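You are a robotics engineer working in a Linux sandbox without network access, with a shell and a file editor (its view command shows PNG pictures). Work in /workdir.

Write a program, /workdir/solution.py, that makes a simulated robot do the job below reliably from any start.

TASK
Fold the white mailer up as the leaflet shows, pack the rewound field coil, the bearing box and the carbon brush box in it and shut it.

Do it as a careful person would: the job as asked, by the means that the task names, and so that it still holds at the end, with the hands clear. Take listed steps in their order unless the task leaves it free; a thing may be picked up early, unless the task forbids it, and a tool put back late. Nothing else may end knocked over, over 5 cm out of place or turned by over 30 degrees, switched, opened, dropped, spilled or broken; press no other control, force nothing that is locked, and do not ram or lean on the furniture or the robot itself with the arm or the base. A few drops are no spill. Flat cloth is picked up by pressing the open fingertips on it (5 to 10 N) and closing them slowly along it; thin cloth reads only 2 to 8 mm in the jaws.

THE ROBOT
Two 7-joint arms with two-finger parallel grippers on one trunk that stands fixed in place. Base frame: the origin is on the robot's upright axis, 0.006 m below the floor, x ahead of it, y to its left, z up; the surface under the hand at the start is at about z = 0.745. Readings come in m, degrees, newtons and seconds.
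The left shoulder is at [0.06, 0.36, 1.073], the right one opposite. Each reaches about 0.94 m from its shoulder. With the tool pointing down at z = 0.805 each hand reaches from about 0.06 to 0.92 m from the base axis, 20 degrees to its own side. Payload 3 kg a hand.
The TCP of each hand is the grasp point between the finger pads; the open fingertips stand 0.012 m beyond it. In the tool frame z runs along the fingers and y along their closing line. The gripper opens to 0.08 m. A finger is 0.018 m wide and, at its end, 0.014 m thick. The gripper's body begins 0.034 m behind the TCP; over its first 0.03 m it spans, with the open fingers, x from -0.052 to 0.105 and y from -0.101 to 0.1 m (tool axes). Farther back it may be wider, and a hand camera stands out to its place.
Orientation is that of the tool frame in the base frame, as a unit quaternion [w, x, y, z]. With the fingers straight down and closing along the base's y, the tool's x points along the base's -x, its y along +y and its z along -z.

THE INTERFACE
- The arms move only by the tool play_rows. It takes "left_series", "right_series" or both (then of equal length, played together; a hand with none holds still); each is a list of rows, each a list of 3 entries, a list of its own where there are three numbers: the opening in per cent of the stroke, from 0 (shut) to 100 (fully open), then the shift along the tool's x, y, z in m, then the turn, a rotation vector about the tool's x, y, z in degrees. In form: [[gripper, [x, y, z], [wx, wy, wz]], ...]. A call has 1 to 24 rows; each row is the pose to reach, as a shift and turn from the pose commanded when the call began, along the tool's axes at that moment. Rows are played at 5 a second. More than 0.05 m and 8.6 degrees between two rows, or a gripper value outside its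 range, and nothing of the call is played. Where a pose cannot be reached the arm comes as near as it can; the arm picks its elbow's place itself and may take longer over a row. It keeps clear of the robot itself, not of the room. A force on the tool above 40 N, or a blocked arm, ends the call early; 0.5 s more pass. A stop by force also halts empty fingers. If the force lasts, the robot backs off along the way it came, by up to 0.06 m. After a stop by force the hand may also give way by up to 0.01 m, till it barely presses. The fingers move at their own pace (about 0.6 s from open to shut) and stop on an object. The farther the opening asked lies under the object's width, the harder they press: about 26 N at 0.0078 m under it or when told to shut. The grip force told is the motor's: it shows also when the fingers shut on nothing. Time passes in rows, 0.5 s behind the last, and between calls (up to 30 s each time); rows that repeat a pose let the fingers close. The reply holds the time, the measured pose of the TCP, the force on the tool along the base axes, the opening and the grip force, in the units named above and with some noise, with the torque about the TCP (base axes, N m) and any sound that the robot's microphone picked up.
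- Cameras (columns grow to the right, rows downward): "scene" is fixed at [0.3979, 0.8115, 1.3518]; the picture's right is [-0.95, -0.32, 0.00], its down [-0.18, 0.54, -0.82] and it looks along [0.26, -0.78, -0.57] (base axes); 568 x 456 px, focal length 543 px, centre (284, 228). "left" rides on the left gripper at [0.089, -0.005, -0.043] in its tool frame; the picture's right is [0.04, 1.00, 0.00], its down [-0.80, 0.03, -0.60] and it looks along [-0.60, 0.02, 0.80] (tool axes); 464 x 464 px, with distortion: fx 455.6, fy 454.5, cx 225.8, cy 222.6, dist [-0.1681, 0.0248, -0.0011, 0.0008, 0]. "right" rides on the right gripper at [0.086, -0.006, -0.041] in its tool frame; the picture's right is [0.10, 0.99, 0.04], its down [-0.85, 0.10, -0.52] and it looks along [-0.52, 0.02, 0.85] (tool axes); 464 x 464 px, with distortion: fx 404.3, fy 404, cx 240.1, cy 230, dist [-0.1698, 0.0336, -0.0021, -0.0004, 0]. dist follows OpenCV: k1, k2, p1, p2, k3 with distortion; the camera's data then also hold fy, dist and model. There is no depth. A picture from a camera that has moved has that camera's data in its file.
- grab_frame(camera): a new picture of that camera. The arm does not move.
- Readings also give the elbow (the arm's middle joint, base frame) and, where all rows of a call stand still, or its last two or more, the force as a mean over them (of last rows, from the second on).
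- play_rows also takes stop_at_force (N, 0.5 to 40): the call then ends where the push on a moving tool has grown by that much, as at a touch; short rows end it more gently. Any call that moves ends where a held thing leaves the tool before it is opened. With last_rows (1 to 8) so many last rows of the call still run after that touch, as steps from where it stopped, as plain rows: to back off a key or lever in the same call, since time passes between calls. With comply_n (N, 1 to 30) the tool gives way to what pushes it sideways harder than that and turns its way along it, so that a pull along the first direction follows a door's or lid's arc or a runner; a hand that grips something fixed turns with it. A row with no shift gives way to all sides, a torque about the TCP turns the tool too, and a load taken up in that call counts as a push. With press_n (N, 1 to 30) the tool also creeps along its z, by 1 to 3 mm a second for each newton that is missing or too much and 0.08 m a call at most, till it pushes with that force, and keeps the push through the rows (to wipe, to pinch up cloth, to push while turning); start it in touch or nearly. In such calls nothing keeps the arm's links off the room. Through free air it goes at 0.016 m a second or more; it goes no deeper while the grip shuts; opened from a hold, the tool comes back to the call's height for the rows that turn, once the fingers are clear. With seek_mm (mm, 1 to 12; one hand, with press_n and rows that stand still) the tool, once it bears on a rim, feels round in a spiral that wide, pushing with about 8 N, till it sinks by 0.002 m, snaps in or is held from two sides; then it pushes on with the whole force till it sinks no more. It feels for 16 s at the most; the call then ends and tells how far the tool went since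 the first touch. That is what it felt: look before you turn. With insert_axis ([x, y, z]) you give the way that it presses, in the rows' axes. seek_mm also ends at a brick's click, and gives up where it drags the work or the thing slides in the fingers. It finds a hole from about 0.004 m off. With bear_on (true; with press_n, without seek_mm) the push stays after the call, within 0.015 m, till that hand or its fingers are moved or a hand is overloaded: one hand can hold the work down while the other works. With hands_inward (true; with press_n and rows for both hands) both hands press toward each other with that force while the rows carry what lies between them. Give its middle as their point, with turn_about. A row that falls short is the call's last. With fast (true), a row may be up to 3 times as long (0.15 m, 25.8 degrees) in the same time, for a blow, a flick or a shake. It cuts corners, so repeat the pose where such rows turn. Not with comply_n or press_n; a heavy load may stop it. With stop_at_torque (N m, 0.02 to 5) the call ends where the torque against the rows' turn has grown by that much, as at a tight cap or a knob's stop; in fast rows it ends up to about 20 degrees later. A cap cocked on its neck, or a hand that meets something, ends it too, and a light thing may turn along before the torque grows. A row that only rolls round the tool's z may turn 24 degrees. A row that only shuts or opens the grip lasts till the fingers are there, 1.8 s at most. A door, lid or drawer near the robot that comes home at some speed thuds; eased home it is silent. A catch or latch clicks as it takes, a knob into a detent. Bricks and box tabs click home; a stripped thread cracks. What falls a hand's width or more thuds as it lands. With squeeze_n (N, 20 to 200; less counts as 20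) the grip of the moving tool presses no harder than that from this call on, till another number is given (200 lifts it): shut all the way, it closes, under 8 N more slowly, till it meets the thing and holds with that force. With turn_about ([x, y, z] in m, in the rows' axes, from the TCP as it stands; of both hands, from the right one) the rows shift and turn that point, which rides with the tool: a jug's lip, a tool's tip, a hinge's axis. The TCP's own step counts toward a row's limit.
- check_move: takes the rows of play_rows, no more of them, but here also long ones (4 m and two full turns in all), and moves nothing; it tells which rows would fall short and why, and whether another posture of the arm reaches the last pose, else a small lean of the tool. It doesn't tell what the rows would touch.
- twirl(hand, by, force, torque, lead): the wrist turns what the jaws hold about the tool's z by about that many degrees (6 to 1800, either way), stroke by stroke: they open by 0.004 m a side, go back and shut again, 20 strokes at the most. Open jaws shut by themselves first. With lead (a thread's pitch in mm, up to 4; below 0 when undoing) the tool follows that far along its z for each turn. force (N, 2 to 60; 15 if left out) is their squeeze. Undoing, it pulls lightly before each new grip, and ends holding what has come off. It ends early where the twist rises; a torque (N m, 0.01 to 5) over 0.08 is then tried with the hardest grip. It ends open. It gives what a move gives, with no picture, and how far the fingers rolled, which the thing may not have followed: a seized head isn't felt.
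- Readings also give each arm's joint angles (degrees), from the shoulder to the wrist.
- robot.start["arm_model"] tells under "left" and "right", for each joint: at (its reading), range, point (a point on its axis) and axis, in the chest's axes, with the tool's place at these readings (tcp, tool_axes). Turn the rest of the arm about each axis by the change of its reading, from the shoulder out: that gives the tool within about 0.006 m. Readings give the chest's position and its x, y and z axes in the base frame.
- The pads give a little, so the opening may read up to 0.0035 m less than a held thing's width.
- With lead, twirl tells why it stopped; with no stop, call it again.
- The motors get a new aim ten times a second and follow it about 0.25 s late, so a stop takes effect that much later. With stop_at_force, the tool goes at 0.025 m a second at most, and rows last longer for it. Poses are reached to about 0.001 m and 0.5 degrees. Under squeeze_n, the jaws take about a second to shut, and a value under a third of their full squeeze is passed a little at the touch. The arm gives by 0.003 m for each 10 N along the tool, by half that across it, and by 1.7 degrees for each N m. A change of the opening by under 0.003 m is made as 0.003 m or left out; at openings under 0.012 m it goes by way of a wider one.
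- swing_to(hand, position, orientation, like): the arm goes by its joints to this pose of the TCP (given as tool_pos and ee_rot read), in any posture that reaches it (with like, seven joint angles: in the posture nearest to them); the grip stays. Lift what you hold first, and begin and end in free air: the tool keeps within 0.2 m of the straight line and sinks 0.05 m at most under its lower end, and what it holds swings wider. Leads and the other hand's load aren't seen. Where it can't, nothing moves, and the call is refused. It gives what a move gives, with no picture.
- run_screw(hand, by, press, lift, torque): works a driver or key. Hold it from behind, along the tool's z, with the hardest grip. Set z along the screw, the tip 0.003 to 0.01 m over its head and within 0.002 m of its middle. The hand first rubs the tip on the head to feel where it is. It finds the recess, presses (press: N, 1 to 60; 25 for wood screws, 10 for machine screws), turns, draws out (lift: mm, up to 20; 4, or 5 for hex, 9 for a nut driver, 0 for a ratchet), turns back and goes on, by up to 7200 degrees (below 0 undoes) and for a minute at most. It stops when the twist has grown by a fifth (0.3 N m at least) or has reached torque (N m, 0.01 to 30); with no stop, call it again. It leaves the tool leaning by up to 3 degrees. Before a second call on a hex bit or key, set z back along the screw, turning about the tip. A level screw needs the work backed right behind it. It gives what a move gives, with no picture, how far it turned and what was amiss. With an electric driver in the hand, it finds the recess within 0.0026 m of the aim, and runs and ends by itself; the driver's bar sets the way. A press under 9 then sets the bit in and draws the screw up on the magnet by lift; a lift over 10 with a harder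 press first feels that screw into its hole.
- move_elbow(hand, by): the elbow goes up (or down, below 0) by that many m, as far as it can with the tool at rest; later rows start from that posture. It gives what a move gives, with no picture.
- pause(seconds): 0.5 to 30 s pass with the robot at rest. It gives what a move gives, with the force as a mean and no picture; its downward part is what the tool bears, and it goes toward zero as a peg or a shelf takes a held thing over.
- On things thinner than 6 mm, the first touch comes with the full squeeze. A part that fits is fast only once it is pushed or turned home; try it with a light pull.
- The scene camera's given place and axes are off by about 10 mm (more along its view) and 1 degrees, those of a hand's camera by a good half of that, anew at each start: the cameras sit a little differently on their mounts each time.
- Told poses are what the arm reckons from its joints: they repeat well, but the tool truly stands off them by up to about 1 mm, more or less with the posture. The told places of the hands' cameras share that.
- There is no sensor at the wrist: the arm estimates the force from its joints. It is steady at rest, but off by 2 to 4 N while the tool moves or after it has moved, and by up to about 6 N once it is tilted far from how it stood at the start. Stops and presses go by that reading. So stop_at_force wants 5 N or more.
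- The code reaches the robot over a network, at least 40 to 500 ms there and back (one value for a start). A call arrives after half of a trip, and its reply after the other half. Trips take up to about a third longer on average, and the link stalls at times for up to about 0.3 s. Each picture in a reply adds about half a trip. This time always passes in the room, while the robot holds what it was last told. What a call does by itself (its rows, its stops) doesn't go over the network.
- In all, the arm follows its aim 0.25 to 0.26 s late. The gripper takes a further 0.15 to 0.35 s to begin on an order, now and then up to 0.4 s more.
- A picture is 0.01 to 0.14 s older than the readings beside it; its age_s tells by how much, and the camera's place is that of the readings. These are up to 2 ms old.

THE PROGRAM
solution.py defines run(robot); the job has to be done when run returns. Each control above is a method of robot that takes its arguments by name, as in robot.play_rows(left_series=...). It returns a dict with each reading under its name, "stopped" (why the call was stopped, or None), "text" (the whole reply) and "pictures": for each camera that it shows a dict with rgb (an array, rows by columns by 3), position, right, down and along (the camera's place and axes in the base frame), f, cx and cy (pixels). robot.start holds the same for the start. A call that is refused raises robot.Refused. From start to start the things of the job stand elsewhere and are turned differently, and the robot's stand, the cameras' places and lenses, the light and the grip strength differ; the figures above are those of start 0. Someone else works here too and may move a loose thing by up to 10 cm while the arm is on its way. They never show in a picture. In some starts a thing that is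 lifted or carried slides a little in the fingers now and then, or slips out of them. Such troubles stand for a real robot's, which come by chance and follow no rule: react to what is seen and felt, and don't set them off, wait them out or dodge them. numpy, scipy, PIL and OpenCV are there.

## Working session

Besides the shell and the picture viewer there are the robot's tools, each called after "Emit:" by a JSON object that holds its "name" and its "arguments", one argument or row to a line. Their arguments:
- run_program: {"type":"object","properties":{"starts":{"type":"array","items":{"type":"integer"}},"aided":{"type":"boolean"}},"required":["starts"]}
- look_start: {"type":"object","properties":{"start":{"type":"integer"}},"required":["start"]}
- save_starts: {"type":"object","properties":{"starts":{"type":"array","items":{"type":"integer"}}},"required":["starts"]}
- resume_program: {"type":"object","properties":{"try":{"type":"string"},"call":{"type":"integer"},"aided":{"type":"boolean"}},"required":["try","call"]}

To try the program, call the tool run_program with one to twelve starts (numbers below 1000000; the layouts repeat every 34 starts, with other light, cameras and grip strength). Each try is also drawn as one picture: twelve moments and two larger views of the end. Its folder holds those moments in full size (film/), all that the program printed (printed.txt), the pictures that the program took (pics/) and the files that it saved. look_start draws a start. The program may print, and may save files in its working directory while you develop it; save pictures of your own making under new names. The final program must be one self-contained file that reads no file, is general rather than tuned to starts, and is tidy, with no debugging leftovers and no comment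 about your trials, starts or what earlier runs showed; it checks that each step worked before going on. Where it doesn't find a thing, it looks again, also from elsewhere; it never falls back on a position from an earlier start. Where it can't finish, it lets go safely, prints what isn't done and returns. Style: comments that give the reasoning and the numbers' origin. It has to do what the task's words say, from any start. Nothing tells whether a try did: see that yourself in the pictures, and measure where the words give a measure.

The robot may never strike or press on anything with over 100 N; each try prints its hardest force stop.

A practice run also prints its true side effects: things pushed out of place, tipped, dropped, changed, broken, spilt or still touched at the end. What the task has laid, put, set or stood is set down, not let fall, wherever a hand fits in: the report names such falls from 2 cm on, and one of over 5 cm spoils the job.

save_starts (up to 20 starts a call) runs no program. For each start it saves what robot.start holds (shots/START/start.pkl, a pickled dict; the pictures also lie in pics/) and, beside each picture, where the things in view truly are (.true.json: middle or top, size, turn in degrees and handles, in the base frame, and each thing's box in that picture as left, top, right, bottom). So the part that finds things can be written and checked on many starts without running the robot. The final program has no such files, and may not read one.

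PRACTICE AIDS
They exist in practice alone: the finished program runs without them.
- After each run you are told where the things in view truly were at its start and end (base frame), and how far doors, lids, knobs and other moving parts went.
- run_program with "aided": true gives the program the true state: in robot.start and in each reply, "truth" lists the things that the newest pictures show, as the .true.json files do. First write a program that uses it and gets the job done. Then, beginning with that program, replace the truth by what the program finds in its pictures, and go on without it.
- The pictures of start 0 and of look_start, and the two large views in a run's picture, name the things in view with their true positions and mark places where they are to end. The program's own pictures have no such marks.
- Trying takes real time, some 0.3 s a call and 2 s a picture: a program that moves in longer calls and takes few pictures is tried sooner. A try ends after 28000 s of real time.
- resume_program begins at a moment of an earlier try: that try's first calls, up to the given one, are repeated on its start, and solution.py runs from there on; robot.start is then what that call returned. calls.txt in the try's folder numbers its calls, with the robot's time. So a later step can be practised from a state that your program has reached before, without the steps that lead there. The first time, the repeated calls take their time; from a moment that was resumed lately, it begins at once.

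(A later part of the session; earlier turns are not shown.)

```bash
cd /workdir && ls && wc -l src/* dev/*.py
```

```text
build
dev
full
last
pics
res
runs
shots
show
solution.py
src
start0
tmp
   196 src/1_base.py
   136 src/2_arms.py
   292 src/3_sight.py
   114 src/4_move.py
   290 src/5_fold.py
   136 src/6_job.py
    92 dev/aid.py
    45 dev/clear.py
  1164 dev/core.py
    14 dev/data.py
    61 dev/geo.py
    35 dev/kin.py
   160 dev/lib.py
   185 dev/steps.py
    22 dev/vis.py
  2942 total
```

```bash
cd /workdir && cat src/1_base.py src/2_arms.py
```

```text
"""Fold the white roll-end mailer, pack the three motor spares in it and shut it.

Units are mm, degrees and newtons.  Two frames are used, both with z = 0 on the bench top:
the bench frame (x to the robot's right, y ahead) and the mailer frame (origin in the middle of
the mailer's floor, x along it, y toward the lid).  A `side` is +1 for right and -1 for left and
names a hand as well as the half of the mailer on which that hand works.
"""
import re
from contextlib import suppress

import cv2
import numpy as np
from scipy import ndimage
from scipy.optimize import least_squares
from scipy.spatial.transform import Rotation

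LEFT, RIGHT = SIDES = (-1, 1)
NAME = {LEFT: "left", RIGHT: "right"}
TIP = 12.0        # the fingertips stand this far beyond the TCP
OPEN = 80.0       # the jaws' stroke
STIFFNESS = 2.6   # N for each mm that a fingertip is commanded into something rigid


class Setback(Exception):
    """A step did not come out as planned."""


# ---------------------------------------------------------------- geometry

def turn(axis, degrees):
    axis = np.eye(3)["xyz".index(axis)] if isinstance(axis, str) else np.asarray(axis, float)
    return cv2.Rodrigues(axis * np.radians(degrees))[0]


def turn_vector(R):
    return np.degrees(Rotation.from_matrix(R).as_rotvec())


def pose(p=(0, 0, 0), R=np.eye(3)):
    T = np.eye(4)
    T[:3, :3], T[:3, 3] = R, p
    return T


def flat_pose(x, y, yaw):
    return pose((x, y, 0), turn("z", yaw))


def inverse(T):
    return pose(-T[:3, :3].T @ T[:3, 3], T[:3, :3].T)


def apply(T, points):
    return np.asarray(points, float) @ T[:3, :3].T + T[:3, 3]


def about(point, axis, degrees):
    """The turn about a line through a point."""
    R = turn(axis, degrees)
    return pose(point - R @ point, R)


def shifted(T, x=0, y=0, z=0):
    return pose((x, y, z)) @ T


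def mirrored(T, side):
    """A pose written for the right hand, carried over to the hand of `side`."""
    return np.diag([side, 1, 1, 1.0]) @ T @ np.diag([1, side, 1, 1.0])


def cos_sin(degrees):
    return np.array([np.cos(np.radians(degrees)), np.sin(np.radians(degrees))])


def wrapped(degrees, period=360):
    return (degrees + period / 2) % period - period / 2


def tool(camera, inward=0, ahead=0):
    """Orientation of the right hand.

    With the fingers down, its camera points outward (camera = 0), to the robot (90) or inward
    (180).  Then the fingers are swung inward, and then ahead, by so many degrees.
    """
    return turn("x", ahead) @ turn("y", inward) @ turn("z", -camera) @ np.diag([1.0, -1, -1])


def at(place, R, point=(0, 0, TIP)):
    """The pose with orientation R that brings a point of the tool to a place."""
    return pose(np.asarray(place, float) - R @ point, R)


def tip_corners(width):
    """Outer corners of the fingertips: a finger is 18 wide and 14 thick."""
    return np.array([[x, y, TIP] for x in (-9, 9) for y in (-14 - width / 2, 14 + width / 2)])


def resting(place, R, normal=(0, 0, 1), corners=tip_corners(0)):
    """The pose in which the corners' middle is over `place` and the lowest of them on its plane."""
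    middle = corners.mean(0)
    return at(place - np.asarray(normal) * ((corners - middle) @ R.T @ normal).min(), R, middle)


def poking(place, R, normal, corners=tip_corners(0)):
    """The pose in which whichever corner leads toward a surface touches it at `place`."""
    height = corners @ R.T @ normal
    weight = np.exp((height.min() - height) / 1.5)   # hands over smoothly from corner to corner
    corner = weight @ corners / weight.sum()
    return at(place + np.asarray(normal) * (R @ corner @ normal - height.min()), R, corner)


def blend(A, B, t):
    """A pose between two (base frame).  Lean and twist are blended apart, so that the camera never
    turns through "away from the robot", where the last joint's range ends."""
    upright = np.diag([-1.0, 1, -1])

    def lean_and_twist(R):
        axis = np.array([R[1, 2], -R[0, 2], 0])
        sine = np.linalg.norm(axis)
        lean = axis / max(sine, 1e-12) * np.arctan2(sine, -R[2, 2])
        Q = cv2.Rodrigues(-lean)[0] @ R @ upright
        return np.array([lean[0], lean[1], np.degrees(np.arctan2(Q[1, 0], Q[0, 0]))])

    x, y, twist = (1 - t) * lean_and_twist(A[:3, :3]) + t * lean_and_twist(B[:3, :3])
    R = cv2.Rodrigues(np.array([x, y, 0]))[0] @ turn("z", twist) @ upright
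    return pose((1 - t) * A[:3, 3] + t * B[:3, 3], R)


# ---------------------------------------------------------------- the mailer's die cut

CARD = 3.0   # thickness; the creases bend about the card's middle


def die_cut():
    """panel: (parent, a point of its crease, the crease's axis, outline), as measured on the flat
    blank.  Every crease is at 0 degrees when flat and at 90 in the finished box."""
    def other_half(points):
        return [(-x, y) for x, y in points[::-1]]

    ear = [(94.7, 64.5), (148, 64.5), (151, 67.7), (151, 106.5), (126.5, 120), (94.7, 122)]
    wing = [(87, 126.5), (96, 128), (104, 132), (113, 139), (122, 148.5), (131, 161), (141, 176.6),
            (141, 217.7), (87, 237)]
    tuck = [(83, 244), (83, 279), (81.3, 287.3), (76.6, 294.2), (69.7, 298.9), (61.4, 300.5)]
    panels = {}
    for name, parent, y, half in (("floor", None, 0, [(98, -61.5), (98, 61.5)]),
                                  ("front", "floor", -61.5, [(95, -124), (95, -61.5)]),
                                  ("back", "floor", 61.5, [(95, 61.5), (95, 124)]),
                                  ("lid", "back", 124, [(87, 124), (87, 244)]),
                                  ("tuck", "lid", 244, tuck)):
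        panels[name] = (parent, (0, y, CARD / 2), (np.sign(y), 0, 0), np.array(half + other_half(half)))
    for side in SIDES:
        for name, parent, x, outline in (
                ("front ear", "front", 94.7, [(x, -y) for x, y in ear[::-1]]),
                ("back ear", "back", 94.7, ear),
                ("wing", "lid", 87, wing),
                ("outer", "floor", 98, [(98, -63), (161.5, -63), (161.5, 63), (98, 63)]),
                ("top", ("outer", side), 161.5, [(161.5, -59), (168.3, -59), (168.3, 59), (161.5, 59)]),
                ("inner", ("top", side), 168.3, [(168.3, -59), (228.5, -55.8), (228.5, 55.8), (168.3, 59)])):
            outline = outline if side == RIGHT else other_half(outline)
            panels[name, side] = (parent, (side * x, 0, CARD / 2), (0, -side, 0), np.array(outline))
    return panels


def outward_normals(outline):
    sides = np.roll(outline, -1, axis=0) - outline
    return sides[:, ::-1] * (1, -1) / np.linalg.norm(sides, axis=1, keepdims=True)


def outline_points():
    """Every 8 mm round each flat panel: the panel's number, a point, the way along and the way out."""
    rows = []
    for number, (_, _, _, outline) in enumerate(PANELS.values()):
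        for a, b, (x, y) in zip(outline, np.roll(outline, -1, axis=0), outward_normals(outline)):
            count = round(np.linalg.norm(b - a) / 8)
            rows += [(number, (*(a + (b - a) * (i + 0.5) / count), CARD / 2), (-y, x, 0), (x, y, 0))
                     for i in range(count)]
    return [np.array(column) for column in zip(*rows)]


PANELS = die_cut()
OUTLINE = outline_points()
FRONT_CREASE = np.array(PANELS["front"][1])
LID_CREASE = np.array([0, 61.5, 64.0])   # with the back wall upright
BLANK_MIDDLE = np.array([0, 58.0, 0])    # of the smallest circle (radius 258) round the flat blank


def panel_frames(angles):
    """For each panel, the motion from the flat blank to its place with these crease angles."""
    frames = {"floor": np.eye(4)}
    for name, (parent, point, axis, _) in PANELS.items():
        if parent:
            frames[name] = frames[parent] @ about(np.array(point), axis, angles.get(name, 0))
    return frames


# ---------------------------------------------------------------- moving the arms

ABOVE_ALL = 285                           # a hand at this height clears the upright lid
ASIDE = pose((420, 400, 330), tool(90))   # where an idle hand waits, in the bench frame


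class Arms:
    """Plays paths, given in `frame`, and keeps track of what the hands were last told."""

    def __init__(self, robot):
        self.robot = robot
        self.reading = robot.start
        self.frame = np.eye(4)
        self.told = {side: self.measured(side) for side in SIDES}
        self.width = {side: min(self.opening(side), OPEN) for side in SIDES}
        self.clicked = False

    def measured(self, side):
        w, x, y, z = self.reading[NAME[side] + "_ee_rot"]
        return pose(1000 * np.array(self.reading[NAME[side] + "_tool_pos"]),
                    Rotation.from_quat([x, y, z, w]).as_matrix())

    def opening(self, side):
        return 1000 * self.reading[NAME[side] + "_gripper_width"]

    def force(self, side):
        key = NAME[side] + "_mean force"
        return self.frame[:3, :3].T @ self.reading.get(key, self.reading[NAME[side] + "_wrist_force"])

    def here(self, side):
        return inverse(self.frame) @ self.told[side]

    def tip(self, side):
        """Where the middle between the fingertips really is."""
        return apply(inverse(self.frame) @ self.measured(side), (0, 0, TIP))

    def call(self, control, **arguments):
        try:
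            reply = getattr(self.robot, control)(**arguments)
        except self.robot.Refused as refusal:
            raise Setback(f"refused: {refusal}") from None
        if "left_tool_pos" in reply:
            self.reading = reply
        self.clicked |= "click" in str(reply.get("heard", ""))
        return reply

    def move(self, side, path=None, width=None, **how):
        return self.move_both({side: path}, {side: width}, **how)

    def nudge(self, side, x=0, y=0, z=0, width=None, **how):
        return self.move(side, shifted(self.here(side), x, y, z), width, **how)

    def jaws(self, side, width, **how):
        self.move(side, None, width, hold=2, **how)

    def move_both(self, paths, widths=None, step=20, hold=0, over=None, **options):
        """Go through the poses in `paths` (side: a pose or a list) with the openings in `widths`,
        `step` mm a row at most, and stay for `hold` rows.  With `over`, the way to the first pose
        leads up to that height, across and down.  True if an asked-for touch ended the move."""
        stations = {}
        for side, path in paths.items():
            path = self.here(side) if path is None else path
            path = path if isinstance(path, list) else [path]
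            if over:
                path = [shifted(T, z=max(over - T[2, 3], 0)) for T in (self.here(side), path[0])] + path
            width = (widths or {}).get(side)
            if not isinstance(width, list):
                self.width[side] = self.width[side] if width is None else width
                width = [self.width[side]] * len(path)
            stations[side] = [(self.told[side], self.width[side])]
            stations[side] += [(self.frame @ T, w) for T, w in zip(path, width)]
        rows = {side: [] for side in stations}
        for i in range(max(map(len, stations.values())) - 1):
            legs = {side: (s[min(i, len(s) - 1)], s[min(i + 1, len(s) - 1)]) for side, s in stations.items()}
            count = max(self.rows_needed(a[0], b[0], 40 if over and i < 3 else step) for a, b in legs.values())
            for side, ((A, wa), (B, wb)) in legs.items():
                rows[side] += [(blend(A, B, t), wa + (wb - wa) * t) for t in np.arange(1, count + 1) / count]
        return self.play({side: r + r[-1:] * hold for side, r in rows.items()}, options)

    @staticmethod
    def rows_needed(A, B, step):
        turns = [blend(A, B, t)[:3, :3] for t in np.linspace(0, 1, 5)]
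        degrees = 4 * max(np.linalg.norm(turn_vector(a.T @ b)) for a, b in zip(turns, turns[1:]))
        # 8 degrees a row keeps under the limit of 8.6.
        return max(1, int(np.ceil(max(np.linalg.norm(B[:3, 3] - A[:3, 3]) / step, degrees / 8) - 1e-6)))

    def play(self, rows, options):
        while any(rows.values()):
            series = {}
            for side, r in rows.items():
                steps = [(inverse(self.told[side]) @ T, w) for T, w in r[:24]]
                series[NAME[side] + "_series"] = [
                    [float(np.clip(100 * w / OPEN, 0, 100)), (D[:3, 3] / 1000).tolist(),
                     turn_vector(D[:3, :3]).tolist()] for D, w in steps]
            reply = self.call("play_rows", **series, **options)
            stop = reply["stopped"] or next((key for key in reply if "out of reach" in key), "")
            row = re.search(r"row (\d+)", stop)
            played = int(row.group(1)) if row else 24
            for side, r in rows.items():
                self.told[side], self.width[side] = r[:played][-1]
            rows = {side: r[played:] for side, r in rows.items()}
            if not stop:
                continue
            # After any stop the robot takes both hands' measured poses as the commanded ones.
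            meant, self.told = self.told, {side: self.measured(side) for side in SIDES}
            if "held thing left" in stop:
                # Card that gives way between the jaws sets this off too.  Go on, with both hands
                # back at their aims; whoever holds something checks the opening afterwards.
                remaining = max(map(len, rows.values()))
                for side in SIDES:
                    aim = [(meant[side], self.width[side])]
                    rows[side] = aim + (rows.get(side) or aim * remaining)
            elif "stop_at_force" in options and "as was asked" in stop:
                return True
            else:
                raise Setback(stop)
        return False

    def unwind(self, side):
        """Over many moves the first and third joint wind up against each other, till the arm is in
        its own way.  With the hand in free air, this brings the elbow back over the shoulder."""
        joints = self.reading[NAME[side] + "_joint angles"]
        if abs(joints[2]) > 30:
            x, y, z, w = Rotation.from_matrix(self.told[side][:3, :3]).as_quat().tolist()
            like = [wrapped(joints[0] + joints[2]), 0, 0, joints[3], 0, 45, joints[6]]
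            with suppress(Setback):
                self.call("swing_to", hand=NAME[side], position=(self.told[side][:3, 3] / 1000).tolist(),
                          orientation=[w, x, y, z], like=[float(angle) for angle in like])
            self.told = {side: self.measured(side) for side in SIDES}

    def feel_down(self, side, depth, step=1.5):
        """Lower the hand till it touches; the height of its fingertips then, or None."""
        touched = self.nudge(side, z=-depth, step=step, stop_at_force=5)
        return self.tip(side)[2] if touched else None
```

```bash
cd /workdir && cat src/3_sight.py
```

```text
# ---------------------------------------------------------------- pictures

class View:
    """A hand camera's picture, as the logarithm of its colours, and the camera's told pose."""

    def __init__(self, side, picture, hand, width):
        self.side, self.lens = side, picture
        axes = np.array([picture[axis] for axis in ("right", "down", "along")]).T
        self.told = self.camera = pose(1000 * np.array(picture["position"]), axes)
        self.log = np.log(cv2.GaussianBlur(np.float32(picture["rgb"]), (0, 0), 0.7) + 10)
        # The hand's own fingers are blanked out, with 8 mm to spare for the camera's error.
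        hidden = np.zeros(self.log.shape[:2], np.uint8)
        for sign in SIDES:
            finger = [(x, sign * (width / 2 + y), z) for x in (-17, 17) for y, z in
                      ((-8, TIP + 8), (22, TIP + 8), (-8, -20), (34, -20))]
            cv2.fillConvexPoly(hidden, cv2.convexHull(np.int32(self.pixels(hand, finger))), 1)
        self.log[hidden > 0] = np.nan

    def correct(self, error):
        self.camera = self.told @ pose(error[:3], turn(error[3:], 1))

    def pixels(self, frame, points):
        local = apply(inverse(self.camera) @ frame, points)
        depth = np.maximum(local[..., 2], 1)
        x, y = local[..., 0] / depth, local[..., 1] / depth
        k1, k2, p1, p2, k3 = self.lens.get("dist", np.zeros(5))
        r = np.minimum(x * x + y * y, 1.2)   # far outside the picture the formula would fold back
        gain = 1 + k1 * r + k2 * r ** 2 + k3 * r ** 3 + 2 * p1 * np.clip(y, -1, 1) + 2 * p2 * np.clip(x, -1, 1)
        return np.stack([self.lens["f"] * (x * gain + p2 * r) + self.lens["cx"],
                         self.lens.get("fy", self.lens["f"]) * (y * gain + p1 * r) + self.lens["cy"]], -1)

    def at_pixels(self, pixels):
        """Log colours at a table of pixels; NaN where the picture shows nothing."""
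        return cv2.remap(self.log, np.float32(pixels), None, cv2.INTER_LINEAR, borderValue=(np.nan,) * 3)

    def colours(self, frame, points):
        return self.at_pixels(self.pixels(frame, points))


def grid(x0, x1, y0, y1, pitch, z=0):
    x, y = np.meshgrid(np.arange(x0, x1, pitch), np.arange(y0, y1, pitch))
    return np.stack([x, y, 0 * x + z], -1)


def median(values):
    """Median over the first axis of whatever was seen; NaN where nothing was."""
    return np.ma.median(np.ma.masked_invalid(values), axis=0).filled(np.nan)


# ---------------------------------------------------------------- fitting the mailer to pictures

# Wood lacks blue.  Taking off most of the red makes this measure nearly blind to shade.
PALENESS = np.float32([-0.7, 0, 1])


class Edges:
    """Points on those edges of the mailer that a view shows.  `free` ones stand against the
    background; the others are creases, or edges in front of more card."""

    def __init__(self, view, frame, angles):
        self.view = view
        frames = np.array(list(panel_frames(angles).values()))
        self.eye = apply(inverse(frame), view.camera[:3, 3])
        owner, flat, along, outward = OUTLINE
        turns = frames[owner, :3, :3]
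        flat = flat + np.outer(turns[:, 2, 2], (0, 0, CARD / 2))   # the upper face's edge is what shows
        points = np.einsum("nij,nj->ni", turns, flat) + frames[owner, :3, 3]
        across = np.cross(points - self.eye, np.einsum("nij,nj->ni", turns, along))
        across /= np.linalg.norm(across, axis=1, keepdims=True)
        across *= np.sign(np.einsum("ni,nij,nj->n", across, turns, outward))[:, None]
        within, beyond = self.depths(frames, points - 2 * across), self.depths(frames, points + 4 * across)
        parallel = np.einsum("ni,ni->n", frames[beyond.argmin(0), :3, 2], turns[:, :, 2]) > 0.9
        keep = (within.min(0) > -8) & (beyond.min(0) > -12) & ~(parallel & (beyond.min(0) < 12))
        self.owner, self.flat, self.points, self.across = owner[keep], flat[keep], points[keep], across[keep]
        self.free = np.isinf(beyond.min(0))[keep]
        self.pixels = view.pixels(frame, self.points)
        self.normals = view.pixels(frame, self.points + self.across) - self.pixels
        self.normals /= np.linalg.norm(self.normals, axis=1, keepdims=True) + 1e-9

    def depths(self, frames, points):
        """How far behind each point its line of sight meets each panel; infinite if it misses."""
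        depths = []
        for T, (_, _, _, outline) in zip(frames, PANELS.values()):
            eye, rays = apply(inverse(T), self.eye), (points - self.eye) @ T[:3, :3]
            t = (CARD / 2 - eye[2]) / (rays[:, 2] + 1e-9)
            normals = outward_normals(outline)
            hit = ((eye + t[:, None] * rays)[:, :2] @ normals.T < (outline * normals).sum(1) + 1).all(1)
            depths.append(np.where(hit & (t > 0), (t - 1) * np.linalg.norm(rays, axis=1), np.inf))
        return np.array(depths)

    def strengths(self, reach):
        """Offsets across the edges, in pixels, and how much of an edge each of them shows."""
        offsets = np.arange(-reach - 1.5, reach + 1.6, 0.5)
        colours = self.view.at_pixels(self.pixels[:, None] + offsets[:, None] * self.normals[:, None])
        drop = colours[:, :-6] - colours[:, 6:]
        # Against the bench, blue drops by 0.4 and more; card on card differs by about 0.15.
        outer = np.minimum(drop[..., 2] / 0.4, drop @ PALENESS / 0.12)
        return offsets[3:-3], np.where(self.free[:, None], np.maximum(outer, 0), abs(drop[..., 1]) / 0.15)


def search_mailer(views, frame, angles, xs, ys, yaws):
    """Of these shifts and turns of `frame`, the one that has most card just inside the mailer's
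    outline and least just outside."""
    shifts = np.array([(x, y, 0) for x in xs for y in ys])
    band = 0.7 * (xs[1] - xs[0])
    scores = np.zeros((len(yaws), len(shifts)))
    for view in views:
        edges = Edges(view, frame, angles)
        points, across = edges.points[edges.free][::3], edges.across[edges.free][::3]
        for score, yaw in zip(scores, yaws):
            inside, outside = (view.colours(frame, shifts[:, None] + (points + d * across) @ turn("z", yaw).T)
                               for d in (-band, band))
            score += np.nansum(np.clip((inside - outside) @ PALENESS, -0.3, 0.3), axis=1)
    yaw, shift = np.unravel_index(scores.argmax(), scores.shape)
    return frame @ flat_pose(*shifts[shift, :2], yaws[yaw])


def fit_mailer(views, frame, angles, creases=(), errors=None, reaches=(8, 5, 3, 2)):
    """Draw the model's edges onto the nearest ones in the pictures, by shifting and turning the
    mailer, by bending `creases` and, if they are given, by changing the cameras' `errors`."""
    for reach in reaches:
        found = []
        for view in views:
            edges = Edges(view, frame, angles)
            offsets, strengths = edges.strengths(reach)
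            strengths = np.nan_to_num(strengths) * (1 - 0.4 * (offsets / (reach + 2)) ** 2)
            found.append((edges, offsets[strengths.argmax(1)], np.minimum(strengths.max(1), 1)))

        def changed(p):
            bent = {name: angles.get(name, 0) + d for name, d in zip(creases, p[3:])}
            moved = errors and {side: errors[side] + d for side, d in zip(SIDES, p[-12:].reshape(2, 6))}
            return frame @ flat_pose(*p[:3]), {**angles, **bent}, moved

        def misfit(p):
            new_frame, new_angles, new_errors = changed(p)
            frames = np.array(list(panel_frames(new_angles).values()))
            terms = [p / 30]
            for edges, offset, weight in found:
                if errors:
                    edges.view.correct(new_errors[edges.view.side])
                T = frames[edges.owner]
                pixels = edges.view.pixels(new_frame, np.einsum("nij,nj->ni", T[:, :3, :3], edges.flat) + T[:, :3, 3])
                miss = ((pixels - edges.pixels) * edges.normals).sum(1) - offset
                terms.append(weight * miss / np.sqrt(1 + (2 * miss / reach) ** 2))   # strays count little
            # The cameras are said to be off by about 5 mm and half a degree.
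            return np.concatenate(terms + [3 * e / np.repeat((5, 0.5), 3) for e in (new_errors or {}).values()])

        best = least_squares(misfit, np.zeros(3 + len(creases) + 12 * bool(errors)), method="lm").x
        misfit(best)
        frame, angles, errors = changed(best)
    return frame, angles, errors


# ---------------------------------------------------------------- finding the goods

# name: (weights on log red, green and blue, each row of which has to come out high; length; width).
# The weights set the thing off from wood and card; the coil's second row rules out plain red.
GOODS = {"rewound field coil": ([(1, -0.9, -0.25), (0, 2.5, -2.5)], 50, 42),
         "bearing box": ([(-1, 0, 1)], 45, 45),
         "carbon brush box": ([(-0.3, 1.8, -1)], 55, 34)}
GOODS_TOP = 16


def morph(image, how, size, shape=cv2.MORPH_ELLIPSE):
    return cv2.morphologyEx(np.float32(image), how, cv2.getStructuringElement(shape, (int(size) | 1,) * 2))


def spot(name, points, colours, wood):
    """Blobs of this thing's colour and size in a map, best first, as (x, y, heading of the length)."""
    weights, length, width = GOODS[name]
    mm = 1 / (points[0, 1, 0] - points[0, 0, 0])
    likeness = np.fmax((colours @ np.transpose(weights)).min(-1), max(min(weights @ wood), 0))
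    likeness = morph(cv2.GaussianBlur(likeness, (0, 0), mm), cv2.MORPH_CLOSE, 26 * mm)   # fills print and tapes
    likeness -= morph(likeness, cv2.MORPH_OPEN, 70 * mm, cv2.MORPH_RECT)                 # drops larger things
    core = morph(likeness, cv2.MORPH_OPEN, 22 * mm)                                      # drops thinner ones
    found = []
    while core.max() > 0.05:
        peak = np.unravel_index(core.argmax(), core.shape)
        labels = ndimage.label(morph(likeness > core[peak] / 2, cv2.MORPH_OPEN, 9 * mm) + (core >= core[peak]))[0]
        blob = labels == labels[peak]
        (x, y), size, heading = cv2.minAreaRect(np.float32(points[blob][:, :2]))
        misfit = max(abs(max(size) - length - 3), abs(min(size) - width - 2))   # a side face shows too
        if misfit < 16:
            found.append((core[peak] * (1 - misfit / 20), (x, y, heading + 90 * (size[1] > size[0]))))
        core[morph(blob, cv2.MORPH_DILATE, 30 * mm) > 0] = 0
    return [np.array(place) for _, place in sorted(found, reverse=True)]


# ---------------------------------------------------------------- looking

SHOULDER = (360, 60)   # the right one, in the bench frame
BENCH_MAP = grid(-700, 700, 200, 1000, 2)


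def stretch(side, x, y):
    return np.hypot(x - side * SHOULDER[0], y - SHOULDER[1])


def nearer_hand(x):
    return RIGHT if x > 0 else LEFT


class Eyes:
    """What the hand cameras have found out about the bench, the mailer and the goods."""

    def __init__(self, arms):
        self.arms = arms
        self.errors = {side: np.zeros(6) for side in SIDES}
        self.bench = pose((0, 0, 745), turn("z", -90))   # the told height, till it has been felt
        self.mailer, self.angles = None, dict.fromkeys(PANELS, 0)
        self.white = self.wood = None
        self.places = {}

    def view(self, side):
        picture = self.arms.call("grab_frame", camera=NAME[side])["pictures"][NAME[side]]
        view = View(side, picture, self.arms.measured(side), self.arms.opening(side))
        view.correct(self.errors[side])
        self.arms.unwind(side)   # pictures are taken from free air
        return view

    def views_from(self, frame, poses):
        self.arms.frame = frame
        views = []
        for T in poses:
            self.arms.move_both({side: mirrored(T, side) for side in SIDES}, dict.fromkeys(SIDES, OPEN),
                                over=ABOVE_ALL, hold=1)
            views += [self.view(side) for side in SIDES]
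        return views

    def survey(self, x=250):
        """Three views from each hand, which together cover all of the bench that is within reach."""
        return self.views_from(self.bench, [pose((x, 380, 500), tool(camera, 0, -7)) for camera in (120, 85, 45)])

    def colours(self, views, points):
        """The bench from above, with the card as white."""
        return median([view.colours(self.bench, points) - self.white[view.side] for view in views])

    def find_blank(self, views):
        self.mailer = search_mailer(views, self.bench, {}, np.arange(-400, 401, 20), np.arange(340, 821, 20),
                                    np.arange(0, 360, 6))
        self.calibrate(views)

    def calibrate(self, views):
        """The flat blank serves as a target: it tells how the cameras really sit, and their colour casts."""
        self.mailer[2, 3] = self.bench[2, 3]
        self.mailer, _, self.errors = fit_mailer(views, self.mailer, {}, (), self.errors, (16, 10, 6, 3, 2))
        self.white = {side: median(np.vstack([view.colours(self.mailer, grid(-220, 220, -50, 50, 10)).reshape(-1, 3)
                                              for view in views if view.side == side])) for side in SIDES}
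        colours = self.colours(views, BENCH_MAP[::4, ::4])
        self.wood = median(colours[colours[..., 0] - colours[..., 2] > 0.2])

    def bare_wood(self, views):
        """Where the map shows the bench's own hue, and a frame on its front edge, ahead of the robot."""
        hue, wood = np.diff(self.colours(views, BENCH_MAP)), np.diff(self.wood)
        bare = np.linalg.norm(hue - wood, axis=-1) < 0.55 * np.linalg.norm(wood)
        bare = morph(morph(bare, cv2.MORPH_CLOSE, 3), cv2.MORPH_OPEN, 7) > 0
        x, y, _ = BENCH_MAP[1:][bare[1:] & ~bare[:-1] & np.isfinite(hue[:-1, :, 0])].T
        slopes, offsets = np.linspace(-0.25, 0.25, 101), np.arange(200, 600, 6)
        votes = np.array([np.histogram(y - slope * x, offsets)[0] for slope in slopes])
        slope, offset = np.unravel_index(votes.argmax(), votes.shape)
        return bare, flat_pose(0, offsets[offset] + 3, np.degrees(np.arctan(slopes[slope])))

    def look_at(self, name, x, y):
        """Look down on a place from 350 mm; where the thing lies, if it is within 150 mm of there."""
        side = nearer_hand(x)
        self.arms.frame = self.bench
        # The camera looks 35 degrees ahead of the fingers; far out, the wrist cannot undo all of that.
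        R = tool(90, 0, np.interp(stretch(side, x, y), (600, 750, 850), (-25, -5, 15)))
        self.arms.move_both({side: at((x, y, GOODS_TOP), R, (-110, 0, 245)), -side: mirrored(ASIDE, -side)},
                            {side: OPEN}, over=ABOVE_ALL, hold=1)
        points = grid(x - 180, x + 180, y - 180, y + 180, 1, GOODS_TOP)
        return next(iter(spot(name, points, self.colours([self.view(side)], points), self.wood)), None)

    def likely_places(self, name):
        yield from self.places.get(name, [])[:3]
        for x in (250, 400):
            points = BENCH_MAP + (0, 0, GOODS_TOP)
            yield from spot(name, points, self.colours(self.survey(x), points), self.wood)[:3]

    def find(self, name):
        for x, y, *_ in self.likely_places(name):
            place = self.look_at(name, x, y) if stretch(nearer_hand(x), x, y) < 900 else None
            if place is not None:
                self.places[name] = [place]
                return place
        raise Setback(f"the {name} is nowhere to be seen")

    def watch(self, expected=None):
        views = self.views_from(self.mailer, [pose((170, -30, 310), tool(20, 5))])
        self.read_mailer(views, expected)
```

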